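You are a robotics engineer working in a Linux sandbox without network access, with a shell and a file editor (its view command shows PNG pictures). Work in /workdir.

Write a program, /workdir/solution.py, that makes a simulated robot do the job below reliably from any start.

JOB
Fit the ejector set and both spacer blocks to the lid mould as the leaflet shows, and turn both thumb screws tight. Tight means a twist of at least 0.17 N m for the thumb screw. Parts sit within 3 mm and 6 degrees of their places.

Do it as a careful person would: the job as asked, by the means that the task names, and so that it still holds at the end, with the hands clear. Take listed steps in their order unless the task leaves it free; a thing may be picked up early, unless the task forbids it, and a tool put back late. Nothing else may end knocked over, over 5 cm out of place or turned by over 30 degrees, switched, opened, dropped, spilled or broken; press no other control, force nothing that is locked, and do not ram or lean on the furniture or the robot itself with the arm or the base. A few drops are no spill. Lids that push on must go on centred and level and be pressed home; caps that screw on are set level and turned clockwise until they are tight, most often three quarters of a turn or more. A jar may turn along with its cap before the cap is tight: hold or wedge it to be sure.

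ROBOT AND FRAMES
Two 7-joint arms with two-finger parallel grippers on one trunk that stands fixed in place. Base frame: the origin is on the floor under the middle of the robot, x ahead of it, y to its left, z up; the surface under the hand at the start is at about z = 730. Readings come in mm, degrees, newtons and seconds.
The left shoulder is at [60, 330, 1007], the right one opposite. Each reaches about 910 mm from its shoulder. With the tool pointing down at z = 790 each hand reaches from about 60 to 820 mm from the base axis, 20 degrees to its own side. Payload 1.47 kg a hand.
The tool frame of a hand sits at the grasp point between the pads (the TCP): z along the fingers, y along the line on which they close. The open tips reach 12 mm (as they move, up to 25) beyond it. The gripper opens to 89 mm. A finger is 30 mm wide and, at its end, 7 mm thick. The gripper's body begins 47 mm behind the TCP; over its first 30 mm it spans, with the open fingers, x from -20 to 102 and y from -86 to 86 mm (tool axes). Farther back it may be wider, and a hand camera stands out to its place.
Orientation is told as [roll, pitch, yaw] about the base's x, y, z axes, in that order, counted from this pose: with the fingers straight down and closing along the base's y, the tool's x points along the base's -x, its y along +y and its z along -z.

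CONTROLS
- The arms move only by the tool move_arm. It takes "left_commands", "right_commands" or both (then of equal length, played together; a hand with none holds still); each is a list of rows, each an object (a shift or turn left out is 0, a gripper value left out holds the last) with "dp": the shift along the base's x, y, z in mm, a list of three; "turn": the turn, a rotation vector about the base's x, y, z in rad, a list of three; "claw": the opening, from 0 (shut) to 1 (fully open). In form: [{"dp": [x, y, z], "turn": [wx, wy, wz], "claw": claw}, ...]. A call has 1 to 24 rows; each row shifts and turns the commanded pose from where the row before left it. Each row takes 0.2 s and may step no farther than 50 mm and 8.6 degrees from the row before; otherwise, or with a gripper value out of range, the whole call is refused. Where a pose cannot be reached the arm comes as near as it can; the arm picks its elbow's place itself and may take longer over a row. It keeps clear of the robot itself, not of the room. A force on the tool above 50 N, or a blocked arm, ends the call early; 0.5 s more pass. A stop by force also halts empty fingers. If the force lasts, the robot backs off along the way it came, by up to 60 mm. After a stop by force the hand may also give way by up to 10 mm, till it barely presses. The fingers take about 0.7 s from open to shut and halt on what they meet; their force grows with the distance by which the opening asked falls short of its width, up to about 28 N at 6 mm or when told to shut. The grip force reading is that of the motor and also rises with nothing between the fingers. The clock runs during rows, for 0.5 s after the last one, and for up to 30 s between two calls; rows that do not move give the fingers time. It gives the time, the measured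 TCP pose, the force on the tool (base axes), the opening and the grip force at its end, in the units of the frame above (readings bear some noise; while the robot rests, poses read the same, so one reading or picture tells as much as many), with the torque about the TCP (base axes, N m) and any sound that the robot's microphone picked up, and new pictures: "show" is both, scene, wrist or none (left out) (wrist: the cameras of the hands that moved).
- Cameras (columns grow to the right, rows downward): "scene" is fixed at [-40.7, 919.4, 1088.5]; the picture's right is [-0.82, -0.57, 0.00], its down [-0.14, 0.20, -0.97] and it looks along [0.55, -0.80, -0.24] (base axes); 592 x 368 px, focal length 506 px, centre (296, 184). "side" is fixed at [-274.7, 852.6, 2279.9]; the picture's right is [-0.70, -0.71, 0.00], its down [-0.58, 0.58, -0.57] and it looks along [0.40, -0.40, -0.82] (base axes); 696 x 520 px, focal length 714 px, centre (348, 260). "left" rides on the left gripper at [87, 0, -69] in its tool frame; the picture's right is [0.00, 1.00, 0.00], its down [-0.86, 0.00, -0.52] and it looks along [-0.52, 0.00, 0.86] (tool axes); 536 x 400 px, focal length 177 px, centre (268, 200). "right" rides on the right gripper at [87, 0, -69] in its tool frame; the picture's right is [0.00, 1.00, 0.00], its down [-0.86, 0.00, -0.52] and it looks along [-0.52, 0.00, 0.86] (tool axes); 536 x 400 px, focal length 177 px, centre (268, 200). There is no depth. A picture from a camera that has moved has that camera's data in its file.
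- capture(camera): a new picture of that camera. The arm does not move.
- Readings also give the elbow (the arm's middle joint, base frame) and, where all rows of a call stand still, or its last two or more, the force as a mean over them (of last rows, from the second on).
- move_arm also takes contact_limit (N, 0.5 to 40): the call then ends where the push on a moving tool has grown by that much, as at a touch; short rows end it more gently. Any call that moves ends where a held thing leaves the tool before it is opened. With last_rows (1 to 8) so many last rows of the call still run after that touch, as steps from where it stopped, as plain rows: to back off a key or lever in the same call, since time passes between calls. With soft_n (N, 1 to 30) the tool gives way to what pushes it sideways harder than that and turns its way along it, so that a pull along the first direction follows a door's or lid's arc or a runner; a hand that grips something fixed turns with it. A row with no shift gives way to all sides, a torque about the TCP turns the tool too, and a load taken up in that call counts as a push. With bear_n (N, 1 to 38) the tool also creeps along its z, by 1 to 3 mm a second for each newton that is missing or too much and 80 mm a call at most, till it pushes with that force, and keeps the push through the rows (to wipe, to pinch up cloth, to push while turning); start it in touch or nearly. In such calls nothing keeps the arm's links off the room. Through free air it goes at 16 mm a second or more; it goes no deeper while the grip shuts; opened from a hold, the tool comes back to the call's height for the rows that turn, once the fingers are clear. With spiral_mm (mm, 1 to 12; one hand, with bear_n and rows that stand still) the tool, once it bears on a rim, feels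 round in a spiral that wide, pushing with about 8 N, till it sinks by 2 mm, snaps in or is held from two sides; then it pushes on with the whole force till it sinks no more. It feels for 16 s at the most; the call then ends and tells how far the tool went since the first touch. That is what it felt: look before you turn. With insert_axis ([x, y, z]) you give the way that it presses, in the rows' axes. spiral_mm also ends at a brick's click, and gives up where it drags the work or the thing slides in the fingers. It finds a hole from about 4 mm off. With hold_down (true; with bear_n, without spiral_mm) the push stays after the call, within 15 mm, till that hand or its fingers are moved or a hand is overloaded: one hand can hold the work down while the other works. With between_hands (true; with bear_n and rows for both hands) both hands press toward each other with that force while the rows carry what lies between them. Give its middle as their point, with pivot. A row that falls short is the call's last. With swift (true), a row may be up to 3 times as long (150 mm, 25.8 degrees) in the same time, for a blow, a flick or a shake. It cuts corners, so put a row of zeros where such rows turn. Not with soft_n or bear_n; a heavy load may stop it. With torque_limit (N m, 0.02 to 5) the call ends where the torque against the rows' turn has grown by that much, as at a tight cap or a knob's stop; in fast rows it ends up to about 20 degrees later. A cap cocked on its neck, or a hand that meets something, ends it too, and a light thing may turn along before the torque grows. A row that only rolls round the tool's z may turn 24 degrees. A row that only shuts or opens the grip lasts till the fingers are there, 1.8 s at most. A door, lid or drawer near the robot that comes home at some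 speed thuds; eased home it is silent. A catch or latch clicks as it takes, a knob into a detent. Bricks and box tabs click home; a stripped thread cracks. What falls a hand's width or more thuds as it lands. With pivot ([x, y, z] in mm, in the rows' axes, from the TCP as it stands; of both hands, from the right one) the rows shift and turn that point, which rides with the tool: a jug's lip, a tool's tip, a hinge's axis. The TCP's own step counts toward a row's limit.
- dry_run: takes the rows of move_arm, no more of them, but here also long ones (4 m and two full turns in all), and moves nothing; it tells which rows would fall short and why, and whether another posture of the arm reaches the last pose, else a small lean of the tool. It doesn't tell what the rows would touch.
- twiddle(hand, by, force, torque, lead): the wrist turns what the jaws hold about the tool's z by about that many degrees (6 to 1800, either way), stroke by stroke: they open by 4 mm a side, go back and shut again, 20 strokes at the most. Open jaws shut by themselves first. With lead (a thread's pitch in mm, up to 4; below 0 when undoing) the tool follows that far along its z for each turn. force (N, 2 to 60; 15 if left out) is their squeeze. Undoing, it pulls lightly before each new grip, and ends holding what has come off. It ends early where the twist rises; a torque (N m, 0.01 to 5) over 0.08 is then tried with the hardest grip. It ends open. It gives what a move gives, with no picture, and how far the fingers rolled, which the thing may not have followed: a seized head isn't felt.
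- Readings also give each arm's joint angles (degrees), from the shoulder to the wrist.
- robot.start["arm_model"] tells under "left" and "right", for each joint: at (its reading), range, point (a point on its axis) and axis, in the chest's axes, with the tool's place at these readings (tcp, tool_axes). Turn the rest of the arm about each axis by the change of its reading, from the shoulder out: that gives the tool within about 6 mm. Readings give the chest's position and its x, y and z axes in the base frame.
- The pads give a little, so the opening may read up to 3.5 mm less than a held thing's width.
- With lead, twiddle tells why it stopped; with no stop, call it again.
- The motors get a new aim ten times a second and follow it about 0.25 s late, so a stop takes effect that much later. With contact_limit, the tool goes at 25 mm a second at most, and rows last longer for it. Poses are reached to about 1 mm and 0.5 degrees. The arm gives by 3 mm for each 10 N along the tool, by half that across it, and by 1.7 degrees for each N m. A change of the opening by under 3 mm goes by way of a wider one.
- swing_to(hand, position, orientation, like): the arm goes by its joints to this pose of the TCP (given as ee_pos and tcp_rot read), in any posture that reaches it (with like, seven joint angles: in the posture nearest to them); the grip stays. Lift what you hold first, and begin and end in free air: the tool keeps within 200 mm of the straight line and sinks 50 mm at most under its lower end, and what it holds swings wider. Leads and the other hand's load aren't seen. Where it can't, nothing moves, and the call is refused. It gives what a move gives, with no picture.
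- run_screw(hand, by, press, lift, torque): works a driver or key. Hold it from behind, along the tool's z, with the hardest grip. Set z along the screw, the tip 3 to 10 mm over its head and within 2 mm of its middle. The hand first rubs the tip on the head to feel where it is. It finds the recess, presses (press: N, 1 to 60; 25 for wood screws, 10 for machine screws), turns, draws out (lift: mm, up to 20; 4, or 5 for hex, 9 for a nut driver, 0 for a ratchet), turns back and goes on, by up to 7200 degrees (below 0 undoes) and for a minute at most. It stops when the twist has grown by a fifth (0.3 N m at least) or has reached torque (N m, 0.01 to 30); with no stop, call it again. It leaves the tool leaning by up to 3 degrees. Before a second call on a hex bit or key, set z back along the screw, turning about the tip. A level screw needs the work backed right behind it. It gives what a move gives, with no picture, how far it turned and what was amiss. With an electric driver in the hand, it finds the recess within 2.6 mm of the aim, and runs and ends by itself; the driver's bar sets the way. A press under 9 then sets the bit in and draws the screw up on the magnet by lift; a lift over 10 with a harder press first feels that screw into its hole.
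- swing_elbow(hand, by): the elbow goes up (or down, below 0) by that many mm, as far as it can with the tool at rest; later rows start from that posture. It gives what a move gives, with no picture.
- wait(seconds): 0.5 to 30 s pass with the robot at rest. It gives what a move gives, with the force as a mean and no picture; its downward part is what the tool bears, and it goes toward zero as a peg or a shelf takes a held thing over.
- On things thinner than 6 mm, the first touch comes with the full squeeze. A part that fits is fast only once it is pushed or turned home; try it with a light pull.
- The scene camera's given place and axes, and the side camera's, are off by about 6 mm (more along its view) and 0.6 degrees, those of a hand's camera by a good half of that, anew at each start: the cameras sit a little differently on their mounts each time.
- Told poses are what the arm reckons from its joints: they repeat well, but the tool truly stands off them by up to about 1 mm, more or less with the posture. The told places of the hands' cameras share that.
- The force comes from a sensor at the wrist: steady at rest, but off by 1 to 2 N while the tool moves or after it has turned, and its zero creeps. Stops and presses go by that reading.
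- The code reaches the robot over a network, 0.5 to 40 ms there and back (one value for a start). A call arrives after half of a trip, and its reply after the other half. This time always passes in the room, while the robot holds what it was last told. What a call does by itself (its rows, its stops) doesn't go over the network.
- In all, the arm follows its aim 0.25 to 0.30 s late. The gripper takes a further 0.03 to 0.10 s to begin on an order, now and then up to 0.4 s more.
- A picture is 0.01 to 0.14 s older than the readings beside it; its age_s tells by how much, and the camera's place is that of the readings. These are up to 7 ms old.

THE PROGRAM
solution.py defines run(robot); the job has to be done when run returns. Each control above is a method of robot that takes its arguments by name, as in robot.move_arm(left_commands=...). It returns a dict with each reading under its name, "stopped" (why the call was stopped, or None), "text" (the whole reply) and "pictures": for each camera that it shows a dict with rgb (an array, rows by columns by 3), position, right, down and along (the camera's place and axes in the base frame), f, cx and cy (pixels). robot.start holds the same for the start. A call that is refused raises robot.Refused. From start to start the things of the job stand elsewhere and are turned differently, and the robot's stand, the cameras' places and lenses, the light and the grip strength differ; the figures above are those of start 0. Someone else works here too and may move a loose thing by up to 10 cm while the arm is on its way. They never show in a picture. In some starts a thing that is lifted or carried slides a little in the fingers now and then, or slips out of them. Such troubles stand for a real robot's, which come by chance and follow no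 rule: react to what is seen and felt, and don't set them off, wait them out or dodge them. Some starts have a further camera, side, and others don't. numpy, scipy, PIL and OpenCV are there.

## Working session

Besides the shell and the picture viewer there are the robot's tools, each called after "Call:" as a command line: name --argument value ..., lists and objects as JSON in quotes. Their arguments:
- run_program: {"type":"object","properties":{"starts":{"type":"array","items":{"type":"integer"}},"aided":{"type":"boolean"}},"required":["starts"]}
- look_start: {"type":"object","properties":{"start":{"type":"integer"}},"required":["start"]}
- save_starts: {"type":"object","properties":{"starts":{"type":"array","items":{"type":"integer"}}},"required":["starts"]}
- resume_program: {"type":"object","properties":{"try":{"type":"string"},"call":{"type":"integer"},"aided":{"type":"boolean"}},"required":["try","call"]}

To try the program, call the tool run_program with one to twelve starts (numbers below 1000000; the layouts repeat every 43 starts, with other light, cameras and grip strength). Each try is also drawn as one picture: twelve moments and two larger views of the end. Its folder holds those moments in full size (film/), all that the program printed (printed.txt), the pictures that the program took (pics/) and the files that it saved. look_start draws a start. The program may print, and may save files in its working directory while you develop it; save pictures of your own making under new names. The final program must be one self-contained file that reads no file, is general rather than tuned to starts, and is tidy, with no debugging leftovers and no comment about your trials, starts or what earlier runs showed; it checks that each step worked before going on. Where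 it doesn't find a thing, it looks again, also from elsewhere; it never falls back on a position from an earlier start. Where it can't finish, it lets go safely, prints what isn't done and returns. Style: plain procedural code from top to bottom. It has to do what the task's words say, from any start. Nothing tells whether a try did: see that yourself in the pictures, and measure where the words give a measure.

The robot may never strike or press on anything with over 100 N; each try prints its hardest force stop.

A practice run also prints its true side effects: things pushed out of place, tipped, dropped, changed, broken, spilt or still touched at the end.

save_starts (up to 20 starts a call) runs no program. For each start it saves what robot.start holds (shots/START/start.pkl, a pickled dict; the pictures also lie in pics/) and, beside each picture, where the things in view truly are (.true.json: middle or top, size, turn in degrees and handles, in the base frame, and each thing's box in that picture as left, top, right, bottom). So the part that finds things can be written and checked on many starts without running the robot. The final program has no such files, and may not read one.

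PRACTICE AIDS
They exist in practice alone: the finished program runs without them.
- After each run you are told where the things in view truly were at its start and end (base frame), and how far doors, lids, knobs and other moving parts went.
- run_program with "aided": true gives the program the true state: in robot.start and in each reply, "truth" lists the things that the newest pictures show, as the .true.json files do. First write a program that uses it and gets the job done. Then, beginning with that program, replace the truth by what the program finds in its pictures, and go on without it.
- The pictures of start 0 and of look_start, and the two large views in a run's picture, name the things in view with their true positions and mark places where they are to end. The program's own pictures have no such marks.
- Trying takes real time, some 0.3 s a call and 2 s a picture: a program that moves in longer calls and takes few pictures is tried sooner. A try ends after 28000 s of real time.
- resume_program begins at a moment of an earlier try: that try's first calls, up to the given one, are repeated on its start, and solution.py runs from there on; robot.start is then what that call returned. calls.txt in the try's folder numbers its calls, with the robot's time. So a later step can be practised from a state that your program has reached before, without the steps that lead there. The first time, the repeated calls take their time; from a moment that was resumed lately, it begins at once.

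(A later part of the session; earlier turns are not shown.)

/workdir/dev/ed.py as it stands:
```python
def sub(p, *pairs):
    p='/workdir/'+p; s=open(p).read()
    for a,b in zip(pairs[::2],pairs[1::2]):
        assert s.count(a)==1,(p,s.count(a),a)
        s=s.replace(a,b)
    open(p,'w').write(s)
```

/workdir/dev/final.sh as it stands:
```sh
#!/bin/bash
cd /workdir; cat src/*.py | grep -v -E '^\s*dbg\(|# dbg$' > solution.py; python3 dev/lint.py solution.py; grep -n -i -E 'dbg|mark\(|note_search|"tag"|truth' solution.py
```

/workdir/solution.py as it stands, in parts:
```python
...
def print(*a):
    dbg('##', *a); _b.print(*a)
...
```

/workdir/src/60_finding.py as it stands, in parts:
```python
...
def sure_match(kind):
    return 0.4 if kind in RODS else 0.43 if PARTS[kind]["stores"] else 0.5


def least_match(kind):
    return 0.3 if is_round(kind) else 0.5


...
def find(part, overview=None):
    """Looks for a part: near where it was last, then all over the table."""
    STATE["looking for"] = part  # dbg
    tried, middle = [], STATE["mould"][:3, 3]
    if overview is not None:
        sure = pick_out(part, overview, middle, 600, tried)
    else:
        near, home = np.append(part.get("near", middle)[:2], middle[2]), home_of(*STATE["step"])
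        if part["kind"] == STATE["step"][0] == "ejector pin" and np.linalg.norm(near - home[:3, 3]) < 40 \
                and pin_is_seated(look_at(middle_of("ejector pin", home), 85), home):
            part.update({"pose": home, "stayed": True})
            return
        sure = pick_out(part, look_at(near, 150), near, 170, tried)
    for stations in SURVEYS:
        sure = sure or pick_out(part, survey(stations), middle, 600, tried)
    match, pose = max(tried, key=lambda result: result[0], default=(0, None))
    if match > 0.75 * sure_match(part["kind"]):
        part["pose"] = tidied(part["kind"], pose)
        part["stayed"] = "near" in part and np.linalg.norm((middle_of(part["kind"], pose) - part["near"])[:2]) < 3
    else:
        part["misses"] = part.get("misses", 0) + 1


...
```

```bash
cd /workdir; awk '/===== spacer/{f=1} f' runs/032_start761133/log.txt | grep -E '^(search|pushplan|##|missing)|set_aside/(shift|go)' | cut -c1-200 | sed -n 12,140p; grep -h -E '^search [0-9]+ spacer block 30000' runs/0{2,3}*/log.txt | awk '{split($6,a,"/"); print (a[2]<6?"true":"false"), a[1]}' | sort | uniq -c | awk '{printf "%s %s x%s; ", $2,$3,$1}'
```

```text
## the spacer block cannot be taken as it lay; trying again
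search 10 spacer block 250000 0.60/1/1.0 0.32/42/1.0 0.29/210/0.8 [-36.0, -160.0, 25.0]
search 11 spacer block 30000 0.68/0/1.0 0.51/3/1.0 0.36/21/1.0 [-35.0, -160.0, 24.0]
## the spacer block left the fingers; trying again
search 12 spacer block 250000 0.25/153/-0.4 0.23/322/0.0 0.19/184/-0.6 [-68.0, 79.0, 55.0]
search 13 spacer block 30000 0.09/140/-0.4 0.09/189/0.9 0.08/170/0.9 [-64.0, 60.0, 89.0]
search 14 spacer block 30000 0.15/322/0.3 0.15/333/-0.3 0.13/315/-0.4 [-111.0, 267.0, 22.0]
search 15 spacer block 250000 0.42/282/-0.2 0.40/86/-0.2 0.39/225/-0.2 [108.0, -275.0, 32.0]
search 16 spacer block 30000 0.27/297/0.0 0.26/298/-0.1 0.26/278/-0.1 [115.0, -289.0, 35.0]
search 17 spacer block 30000 0.39/82/0.0 0.38/91/-0.0 0.37/83/-0.1 [114.0, -49.0, 35.0]
search 18 spacer block 30000 0.27/250/0.1 0.27/238/0.0 0.26/208/-0.0 [116.0, -239.0, 24.0]
search 19 spacer block 250000 0.24/267/0.6 0.24/69/-0.6 0.23/516/0.8 [-184.0, -97.0, 35.0]
search 20 spacer block 30000 0.23/288/0.6 0.22/287/0.5 0.20/286/0.6 [-196.0, -117.0, 27.0]
search 21 spacer block 30000 0.35/83/0.0 0.35/75/0.1 0.33/91/0.0 [117.0, 0.0, 13.0]
search 22 spacer block 30000 0.18/514/0.0 0.17/506/0.0 0.17/526/-0.0 [-226.0, 422.0, 11.0]
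pushplan spacer block 7.04 ('right', [30.0, 52.0, 0.0], [80.0, -158.0, 58.0], [0.0, -0.0, -1.0], 297)
712 1564s fit_once/set_aside/go r [625.9, -103.5, 799.1] [0.0, -0.5, -62.7] F [0.1, 0.1, 0.2] M [-0.01, 0.02, 0.0] w 0.0 21.6
713 1567s fit_once/set_aside/shift r [656.3, -51.3, 798.8] [0.0, -0.5, -62.7] F [0.1, -0.1, -0.2] M [0.0, 0.01, -0.01] w 0.0 21.8
714 1568s fit_once/set_aside/shift r [653.6, -55.1, 800.0] [0.1, -0.5, -62.7] F [-0.2, -0.3, 0.0] M [0.04, -0.03, 0.01] w 0.0 22.3
## the spacer block cannot be taken as it lay; trying again
search 23 spacer block 250000 0.44/66/0.0 0.40/89/0.0 0.36/81/-0.0 [115.0, 3.0, 35.0]
search 24 spacer block 30000 0.37/86/0.1 0.34/83/0.1 0.34/86/0.1 [116.0, -21.0, 12.0]
search 25 spacer block 30000 0.40/79/0.0 0.40/86/-0.0 0.40/78/0.0 [115.0, -30.0, 25.0]
search 26 spacer block 30000 0.35/86/0.0 0.34/98/0.0 0.32/72/-0.1 [116.0, 25.0, 13.0]
search 27 spacer block 250000 0.42/302/0.2 0.41/78/0.2 0.40/60/0.2 [109.0, -295.0, 31.0]
search 28 spacer block 30000 0.27/288/-0.1 0.25/295/-0.0 0.25/318/0.1 [113.0, -279.0, 23.0]
search 29 spacer block 30000 0.33/76/-0.0 0.32/79/-0.0 0.31/69/-0.0 [114.0, -21.0, 24.0]
search 30 spacer block 30000 0.39/85/0.0 0.36/73/0.0 0.35/89/-0.0 [116.0, 24.0, 13.0]
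search 31 spacer block 250000 0.27/358/0.6 0.25/255/0.6 0.23/392/0.8 [-185.0, 257.0, 39.0]
search 32 spacer block 30000 0.20/348/0.6 0.20/353/0.6 0.20/377/0.5 [-194.0, 233.0, 31.0]
search 33 spacer block 30000 0.26/288/0.6 0.25/287/0.5 0.25/282/0.6 [-197.0, -116.0, 25.0]
search 34 spacer block 30000 0.21/377/0.4 0.18/389/0.5 0.17/413/-0.4 [-200.0, 271.0, 51.0]
pushplan spacer block inf None
## the spacer block cannot be taken as it lay; trying again
search 35 spacer block 250000 0.41/74/0.0 0.39/86/-0.0 0.34/94/-0.1 [115.0, -14.0, 25.0]
search 36 spacer block 30000 0.35/83/0.1 0.35/77/0.1 0.35/87/0.0 [117.0, 4.0, 13.0]
search 37 spacer block 30000 0.35/85/0.0 0.31/84/-0.1 0.31/93/0.1 [116.0, 22.0, 13.0]
search 38 spacer block 30000 0.43/83/0.0 0.43/99/0.0 0.41/108/-0.0 [115.0, -50.0, 35.0]
search 39 spacer block 250000 0.43/39/0.2 0.41/310/-0.2 0.38/261/0.1 [100.0, 10.0, 71.0]
search 40 spacer block 30000 0.39/82/0.0 0.38/68/-0.0 0.38/70/-0.0 [116.0, 3.0, 13.0]
search 41 spacer block 30000 0.35/287/0.0 0.34/320/0.0 0.34/304/-0.0 [99.0, 282.0, 34.0]
search 42 spacer block 30000 0.31/262/0.1 0.31/244/-0.1 0.30/270/0.0 [98.0, 257.0, 33.0]
search 43 spacer block 250000 0.24/350/0.7 0.24/314/0.6 0.24/549/0.8 [-184.0, 247.0, 39.0]
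search 44 spacer block 30000 0.20/367/0.5 0.19/363/0.5 0.19/363/0.5 [-194.0, 260.0, 31.0]
search 45 spacer block 30000 0.17/327/0.5 0.17/317/0.5 0.14/311/0.6 [-196.0, 198.0, 29.0]
search 46 spacer block 30000 0.17/519/0.9 0.17/532/0.9 0.16/529/0.1 [-229.0, 426.0, 15.0]
pushplan spacer block 6.7 ('right', [40.0, 69.0, 0.0], [76.0, -149.0, 64.0], [0.0, 0.0, -1.0], 150)
1023 2293s fit_once/set_aside/go r [622.4, -92.4, 806.0] [0.0, -0.2, 149.8] F [-0.1, 0.0, 0.1] M [-0.01, -0.02, 0.0] w 0.0 21.6
1024 2296s fit_once/set_aside/shift r [662.3, -24.2, 805.5] [0.4, 0.1, 149.8] F [0.2, 0.0, -0.1] M [0.01, 0.03, -0.01] w 0.0 21.2
1025 2297s fit_once/set_aside/shift r [659.6, -28.1, 805.5] [0.4, 0.1, 149.8] F [-0.1, -0.1, -0.4] M [0.02, 0.0, 0.0] w 0.0 22.0
## the spacer block cannot be taken as it lay; trying again
search 47 spacer block 250000 0.38/138/-0.0 0.38/74/-0.0 0.35/15/-0.3 [114.0, 117.0, 23.0]
search 48 spacer block 30000 0.33/141/0.1 0.31/124/0.0 0.30/153/0.0 [116.0, 114.0, 12.0]
search 49 spacer block 30000 0.37/79/0.1 0.36/81/0.1 0.34/85/0.0 [118.0, -5.0, 19.0]
search 50 spacer block 30000 0.21/20/0.1 0.21/29/-0.1 0.20/30/0.2 [64.0, -5.0, 96.0]
search 51 spacer block 250000 0.39/79/-0.2 0.39/89/-0.2 0.38/219/0.2 [107.0, -49.0, 32.0]
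search 52 spacer block 30000 0.41/69/-0.0 0.40/88/0.0 0.39/73/-0.0 [113.0, -24.0, 35.0]
search 53 spacer block 30000 0.37/93/0.0 0.35/82/0.0 0.35/84/0.1 [116.0, 44.0, 13.0]
search 54 spacer block 30000 0.27/209/0.1 0.27/224/0.0 0.26/214/0.1 [116.0, -196.0, 24.0]
search 55 spacer block 250000 0.25/335/0.6 0.25/527/0.8 0.24/390/0.8 [-178.0, 233.0, 46.0]
search 56 spacer block 30000 0.21/358/0.6 0.21/360/0.5 0.20/346/0.6 [-194.0, 247.0, 31.0]
search 57 spacer block 30000 0.18/517/0.0 0.18/532/-0.0 0.17/521/-0.0 [-227.0, 425.0, 11.0]
search 58 spacer block 30000 0.21/383/-0.4 0.19/392/0.4 0.17/375/-0.0 [-203.0, 275.0, 42.0]
pushplan spacer block 6.85 ('left', [10.0, -39.0, 0.0], [101.0, 86.0, 67.0], [0.0, 0.0, -1.0], 195)
1181 2661s fit_once/set_aside/go l [648.4, 141.0, 809.2] [0.2, -0.1, -165.0] F [-0.2, -0.1, 0.0] M [0.02, -0.03, 0.01] w 0.0 21.4
1182 2663s fit_once/set_aside/shift l [660.0, 103.1, 808.9] [0.2, -0.1, -165.0] F [0.3, 0.2, -0.7] M [-0.02, 0.05, 0.0] w 0.0 22.0
1183 2664s fit_once/set_aside/shift l [657.9, 106.4, 808.7] [0.3, -0.1, -165.0] F [0.1, -0.3, -0.3] M [0.04, 0.02, 0.0] w 0.0 21.8
## the spacer block cannot be taken as it lay; trying again
search 59 spacer block 250000 0.39/93/0.0 0.34/57/-0.4 0.33/134/0.0 [115.0, -66.0, 35.0]
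search 60 spacer block 30000 0.41/101/0.0 0.40/87/0.0 0.39/107/0.0 [115.0, -77.0, 35.0]
search 61 spacer block 30000 0.38/69/-0.1 0.37/75/0.1 0.37/75/0.1 [118.0, -10.0, 36.0]
search 62 spacer block 30000 0.34/122/0.1 0.33/142/0.1 0.31/153/0.1 [117.0, 91.0, 14.0]
search 63 spacer block 250000 0.40/64/-0.2 0.40/297/-0.2 0.39/199/-0.2 [107.0, -18.0, 33.0]
search 64 spacer block 30000 0.37/83/0.0 0.37/76/0.1 0.36/74/0.1 [117.0, -7.0, 13.0]
search 65 spacer block 30000 0.35/311/0.0 0.35/302/-0.0 0.34/292/-0.0 [98.0, 307.0, 34.0]
search 66 spacer block 30000 0.29/187/0.0 0.28/192/-0.0 0.27/219/0.0 [117.0, -167.0, 11.0]
search 67 spacer block 250000 0.23/349/0.7 0.23/325/0.6 0.23/348/0.6 [-181.0, 249.0, 41.0]
search 68 spacer block 30000 0.20/344/0.5 0.20/362/0.6 0.18/372/0.5 [-194.0, 226.0, 30.0]
search 69 spacer block 30000 0.18/326/0.5 0.18/333/0.5 0.18/342/0.5 [-190.0, 204.0, 39.0]
search 70 spacer block 30000 0.23/351/0.5 0.23/371/0.6 0.22/348/0.0 [-199.0, -228.0, 22.0]
pushplan spacer block 6.02 ('right', [28.0, 28.0, 0.0], [72.0, -153.0, 59.0], [0.0, 0.0, -1.0], 315)
1342 3035s fit_once/set_aside/go r [618.3, -97.6, 800.8] [0.3, 0.0, -45.1] F [0.2, -0.2, 0.8] M [0.02, 0.04, 0.01] w 0.0 22.3
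1343 3037s fit_once/set_aside/shift r [646.1, -68.7, 800.7] [0.3, 0.0, -45.1] F [-0.4, 0.5, -0.1] M [-0.06, -0.07, 0.0] w 0.0 21.5
1344 3038s fit_once/set_aside/shift r [642.6, -72.7, 800.2] [0.4, 0.0, -45.1] F [-0.3, 0.0, -0.6] M [0.02, -0.05, 0.0] w 0.0 21.6
## the spacer block cannot be taken as it lay; trying again
search 71 spacer block 250000 0.41/90/0.0 0.40/129/0.0 0.37/228/0.0 [115.0, -60.0, 35.0]
search 72 spacer block 30000 0.41/95/0.0 0.41/110/0.0 0.40/106/-0.0 [116.0, -68.0, 35.0]
search 73 spacer block 30000 0.32/116/0.0 0.32/132/0.1 0.32/151/0.0 [118.0, -80.0, 13.0]
search 74 spacer block 30000 0.29/249/0.1 0.27/210/0.1 0.27/245/0.1 [118.0, -239.0, 27.0]
search 75 spacer block 250000 0.42/318/0.2 0.41/281/-0.2 0.40/264/-0.2 [109.0, -311.0, 27.0]
false 0.09 x1; false 0.15 x1; false 0.17 x2; false 0.18 x3; false 0.20 x3; false 0.21 x4; false 0.23 x2; false 0.26 x1; false 0.27 x4; false 0.29 x2; false 0.31 x1; false 0.32 x1; false 0.33 x2; false 0.34 x1; false 0.35 x6; false 0.37 x4; false 0.38 x1; false 0.39 x3; false 0.40 x1; false 0.41 x3; false 0.43 x1; false 0.72 x1; true 0.59 x2; true 0.63 x3; true 0.64 x1; true 0.65 x8; true 0.66 x3; true 0.67 x3; true 0.68 x5; true 0.69 x5; true 0.70 x11; true 0.71 x7; true 0.72 x5; true 0.73 x3; true 0.74 x4; true 0.75 x1; true 0.76 x2; true 0.77 x1; 
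```

```bash
cd /workdir; cat src/55_travel.py; sed -n 1,136p src/20_motion.py
```

```text
# ---------------------------------------------------------------- getting about

def skyline(without=None):
    """The heights that a moving hand has to stay above: close over the board, with more room over other things."""
    heights = ndimage.maximum_filter(height_map(surroundings(without) + [(STATE["mould"], LEAFLET)]), 11)
    return heights + np.where(heights < STATE["mould"][2, 3] + 1, 15, 18).astype(np.float32)


def clear_heights(poses, cloud, heights):
    """For each of some poses, the least z at which points that ride with it stay above a height map."""
    poses = np.array(poses)
    points = cloud @ poses[:, :3, :3].transpose(0, 2, 1) + poses[:, None, :3, 3]
    return poses[:, 2, 3] + (height_under(heights, points[..., :2]) - points[..., 2]).max(1)


def lowest_point(pose, opening):
    return apply(pose, gripper_skin(opening))[:, 2].min()


def follow(hand, poses, goal, step, **options):
    """Goes straight up to the first of some poses, through them, and straight down to a goal."""
    stopped = go(hand, poses[0], step=step / 2) if poses[0][2, 3] > tool_pose(hand)[2, 3] + 1 else None
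    stopped = stopped or go(hand, *poses[1:], step=step, **options)
    if not stopped and max(pose_gap(tool_pose(hand), drawn_in(hand, poses[-1], FULL_REACH))) > 20:
        stopped = "the pose is out of reach"
    if not stopped and is_steep(goal):
        lift_elbow(hand)
    if not stopped and poses[-1][2, 3] > goal[2, 3] + 1:
        stopped = go(hand, goal, step=step / 2)
    if stopped:
        raise Trouble(f"the {hand} arm did not get there: {stopped}")


def travel(hand, goal, opening):
    """Takes an empty hand to a pose, high enough to pass over a part whose place is not known."""
    poses = [tool_pose(hand)] + poses_between(hand, tool_pose(hand), goal, 36.0, 7.0)
    cloud = np.concatenate([gripper_skin(opening), gripper_skin(round(float(reading(hand, "width")))), wrist_skin()])
    needed = clear_heights(poses, cloud, np.maximum(skyline(), float(STATE["mould"][2, 3] + 115)))
    needed = ndimage.maximum_filter1d(np.maximum(needed, [pose[2, 3] for pose in poses]), 3)
    heights = np.minimum(np.maximum.accumulate(needed), np.maximum.accumulate(needed[::-1])[::-1])
    follow(hand, list(map(at_height, poses, heights)), goal, 48.0, opening=opening)


def carry(hand, place):
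    """Carries the held part to a pose: low, and by the way on which a fall would do the least harm."""
    part, start = STATE["held"][hand], tool_pose(hand)
    goal, body = place @ inverse(part["in hand"]), apply(part["in hand"], part_skin(part["kind"]))
    cloud = np.concatenate([gripper_skin(part["width"]), body, wrist_skin()])
    may_swing = not is_round(part["kind"])
    heights = skyline(part) + 8 * may_swing
    ground = ndimage.minimum_filter(height_map(surroundings(part), 150.0), 17)
    turns = [start] + poses_between(hand, start, goal)

    def way_by(corner, points):
        poses = [start] + poses_between(hand, start, corner, 18.0, 7.0)
        poses += poses_between(hand, corner, at_height(goal, start[2, 3]), 18.0, 7.0)
        needed = clear_heights(poses, points, heights)
        needed[[0, -1]] = np.maximum(needed[[0, -1]], [start[2, 3], goal[2, 3]])
        needed = ndimage.grey_closing(ndimage.maximum_filter1d(needed, 3), 3)
        poses = np.array(list(map(at_height, poses, needed)))
        middles = (poses @ np.append(body.mean(0), 1))[:, None, :2]
        falls = (poses[:, 2, :3] @ body.T).min(1) + needed - height_under(ground, middles)[:, 0]
        across = (middles[:, 0] - STATE["mould"][:2, 3]) @ STATE["mould"][:2, 0]
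        astray = np.abs(across - np.clip(across, *SAFE_STRIP))
        return ((falls + 15) ** 1.5 * (1 + np.abs(np.gradient(needed)) / 25) * (1 + astray / 12)).sum(), poses

    detours = itertools.product((0.3, 0.8), range(-120, 121, 30), range(-120, 121, 40), (0, len(turns) // 2, -1))
    corners = [frame([*(start[:2, 3] + share * (goal - start)[:2, 3] + [x, y]), start[2, 3]], turns[turned][:3, :3])
               for share, x, y, turned in detours]
    corners.sort(key=lambda corner: way_by(corner, cloud[::7])[0])
    ways = (way_by(corner, cloud)[1] for corner in corners)
    ways = (poses for poses in ways if all(reach_cost(hand, pose) < np.inf for pose in poses[2:-2]))
    for poses in itertools.islice(ways, 0, 60, 5):
        if within_reach(hand, poses[::-(len(poses) // 8 + 1)][::-1]):
            break
    else:
        poses = way_by(turns[len(turns) // 2], cloud)[1]
    follow(hand, poses, goal, 26.0, **({"contact_limit": 8} if may_swing else {}))


def rise(hand, height):
    """Lifts the lowest point of a hand to a height over the board, unless it is higher."""
    way = STATE["mould"][2, 3] + height - lowest_point(tool_pose(hand), 40)
    if way > 2:
        go(hand, moved(tool_pose(hand), way * UP), step=25.0)


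def park(hand):
    """Takes a hand up and out to its own side, unless it is there."""
    side = np.sign(SHOULDER[hand][1])
    pose = frame([340, side * max(420, side * STATE["mould"][1, 3] + 400), 1000], tool_axes(180))
    if pose_gap(tool_pose(hand), pose)[0] > 20:
        rise(hand, max(140, height_map(surroundings()).max() + 15 - STATE["mould"][2, 3]))
        go(hand, pose)
    if pose_gap(tool_pose(hand), pose)[0] > 20:
        rise(hand, 205)
        swing(hand, pose)
    if pose_gap(tool_pose(hand), pose)[0] > 20:
        raise Trouble(f"the {hand} arm does not get out of the way")


def take_turn(hand):
    """Parks the other hand, and brings this arm's elbow back up if it has strayed or is stretched out."""
    park(HANDS[1 - HANDS.index(hand)])
    elbow = (reading(hand, "elbow") - SHOULDER[hand]) @ turn_about(UP, bearing(hand, apply(tool_pose(hand), WRIST)))
    joints = reading(hand, "joint angles")
    if abs(elbow[1]) > 110 or np.abs(joints[[2, 4]]).max() > 65 or joints[3] < 33:
        rise(hand, 205)
        pose = frame([470, np.sign(SHOULDER[hand][1]) * 250, 1010], tool_axes(180))
        go(hand, pose)
        swing(hand, pose)


# ---------------------------------------------------------------- moving the arms

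def order(name, **arguments):
    """Calls a control of the robot and keeps its readings."""
    reply = getattr(STATE["robot"], name)(**arguments)
    if "left_ee_pos" in reply:
        STATE["reading"] = reply
    return reply


def reading(hand, name):
    return np.array(STATE["reading"][f"{hand}_{name}"], float)


def tool_pose(hand):
    """The pose read, less the small offset by which this arm disagrees with the other."""
    axes = Rotation.from_euler("xyz", reading(hand, "tcp_rot"), degrees=True).as_matrix()
    return STATE["offset"][hand] @ frame(reading(hand, "ee_pos"), axes @ POINTING_DOWN)


def tool_axes(yaw, lean=0.0):
    """Fingers down and turned by yaw; a lean over 0 lifts the camera's side."""
    return turn_about(UP, yaw) @ turn_about([0, 1, 0], lean) @ POINTING_DOWN


def bearing(hand, place):
    return np.degrees(np.arctan2(place[1] - SHOULDER[hand][1], place[0] - SHOULDER[hand][0]))


def yaw_and_tilt(hand, pose):
    """The tool's yaw, within the one turn that the wrist allows there, and its tilt vector."""
    tilt = turn_between(-UP, pose[:3, 2])
    level = Rotation.from_rotvec(-tilt).apply(pose[:3, 0])
    start = bearing(hand, pose[:3, 3])
    return start + (np.degrees(np.arctan2(-level[1], -level[0])) - start) % 360, tilt


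def poses_between(hand, start, end, step=40.0, angle=7.5):
    (yaw0, tilt0), (yaw1, tilt1) = yaw_and_tilt(hand, start), yaw_and_tilt(hand, end)
    if abs(yaw1 - yaw0) > 345:
        yaw1 -= 360 * np.sign(yaw1 - yaw0)
    turn = abs(yaw1 - yaw0) + np.degrees(np.linalg.norm(tilt1 - tilt0))
    way = end[:3, 3] - start[:3, 3]
    count = int(np.ceil(max(np.linalg.norm(way) / step, turn / angle, 1)))
    return [frame(start[:3, 3] + way * share,
                  Rotation.from_rotvec(tilt0 + (tilt1 - tilt0) * share).as_matrix()
                  @ tool_axes(yaw0 + (yaw1 - yaw0) * share))
            for share in np.arange(1, count + 1) / count]


def drawn_in(hand, pose, reach):
    """A pose, shifted level toward the shoulder as far as it takes to keep the wrist within a reach."""
    outward = apply(pose, WRIST) - SHOULDER[hand]
    excess = np.linalg.norm(outward[:2]) - np.sqrt(reach ** 2 - outward[2] ** 2)
    return moved(pose, -max(excess, 0) * unit(outward * [1, 1, 0]))


def rows_through(hand, goals, step=40.0, angle=7.5):
    """Rows that lead through some poses without stretching the arm out."""
    poses = [tool_pose(hand)]
    for goal in goals:
        poses += [drawn_in(hand, pose, FULL_REACH) for pose in poses_between(hand, poses[-1], goal, step, angle)]
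    return [{"dp": (b[:3, 3] - a[:3, 3]).tolist(),
             "turn": Rotation.from_matrix(b[:3, :3] @ a[:3, :3].T).as_rotvec().tolist()}
            for a, b in zip(poses, poses[1:])]


def play(hand, rows, **options):
    """Runs any number of rows. Returns why they were stopped, or None."""
    for first in range(0, len(rows), 24):
        reply = order("move_arm", **{f"{hand}_commands": rows[first:first + 24]}, **options)
        part = STATE["held"][hand]
        if part is not None and ("left the tool" in reply["text"] or reading(hand, "width") < 0.4 * part["width"]):
            STATE["held"][hand] = None
            lose(part, tool_pose(hand)[:3, 3])
            raise Trouble(f"the {part['kind']} left the fingers")
        if "leant on" in reply["text"] and rows[first].get("dp", UP)[2] < 0:
            STATE["blocked"].append((hand, tool_pose(hand)))
            raise Trouble(f"the {hand} arm met something")
        if reply["stopped"]:
            return reply["stopped"]
    return None


def lose(part, near):
    """Notes that a part has to be looked for."""
    part.update({"pose": None, "near": near, "spot": None})


def still(count):
    return [{"dp": [0.0, 0.0, 0.0]} for _ in range(count)]


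def go(hand, *goals, opening=None, step=40.0, **options):
    """Goes through some poses. Returns why it was stopped, or None."""
    for first in range(0, len(goals), 16):
        rows = rows_through(hand, goals[first:first + 16], step)
        if opening is not None:
            rows[0]["claw"] = float(min(opening / FULL_OPENING, 1.0))
        stopped = play(hand, rows, **options)
        if stopped:
            return stopped
    return None


def shift(hand, way, step=40.0, rest=0, **options):
    count = int(np.ceil(max(np.linalg.norm(way) / step, 1)))
    rows = [{"dp": (np.array(way, float) / count).tolist()} for _ in range(count)]
    return play(hand, rows + still(rest), **options)


def set_opening(hand, opening):
    play(hand, [{"claw": float(np.clip(opening / FULL_OPENING, 0.0, 1.0))}] + still(2))
    return float(reading(hand, "width"))


def lift_elbow(hand):
    """Swings an elbow as high as it goes, if the robot lets it."""
    with contextlib.suppress(STATE["robot"].Refused):
        order("swing_elbow", hand=hand, by=300)


def swing(hand, pose):
    """Goes to a pose by the joints, with the elbow up. False if the robot refuses."""
    sign = 1 if hand == "right" else -1
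    heading = bearing(hand, pose[:3, 3])
    wrist = 180 + heading - yaw_and_tilt(hand, pose)[0]
    angles = Rotation.from_matrix(pose[:3, :3] @ POINTING_DOWN).as_euler("xyz", degrees=True)
    try:
        order("swing_to", hand=hand, position=pose[:3, 3].tolist(), orientation=angles.tolist(),
              like=[float(sign * heading), 0, 0, 110, 0, 70, float(sign * wrist)])
    except STATE["robot"].Refused:
        return False
    return True
```

```bash
cd /workdir; python3 - <<'E'
exec(open('dev/ed.py').read())
sub('src/60_finding.py','''def least_match(kind):''','''def fair_match(kind):
    """What is taken for a part where nothing better shows; the board's rail looks somewhat like a spacer block."""
    return 0.47 if kind == "spacer block" else 0.75 * sure_match(kind)


def least_match(kind):''','''match > 0.75 * sure_match(part["kind"])''','''match > fair_match(part["kind"])''')
import random
r=random.SystemRandom()
s=[r.randrange(1000,1000000) for _ in range(12)]
print(s,[x%43 for x in s])
E
dev/final.sh; python3 -c "import solution" && cp solution.py /tmp/final_v3.py && rm -rf /tmp/src_v3 && cp -r src /tmp/src_v3; wc -l solution.py
```

```text
[185029, 976832, 73446, 744192, 274373, 227983, 908341, 961156, 172221, 427253, 993446, 694865] [0, 1, 2, 34, 33, 40, 9, 20, 6, 5, 17, 28]
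1960 solution.py
```

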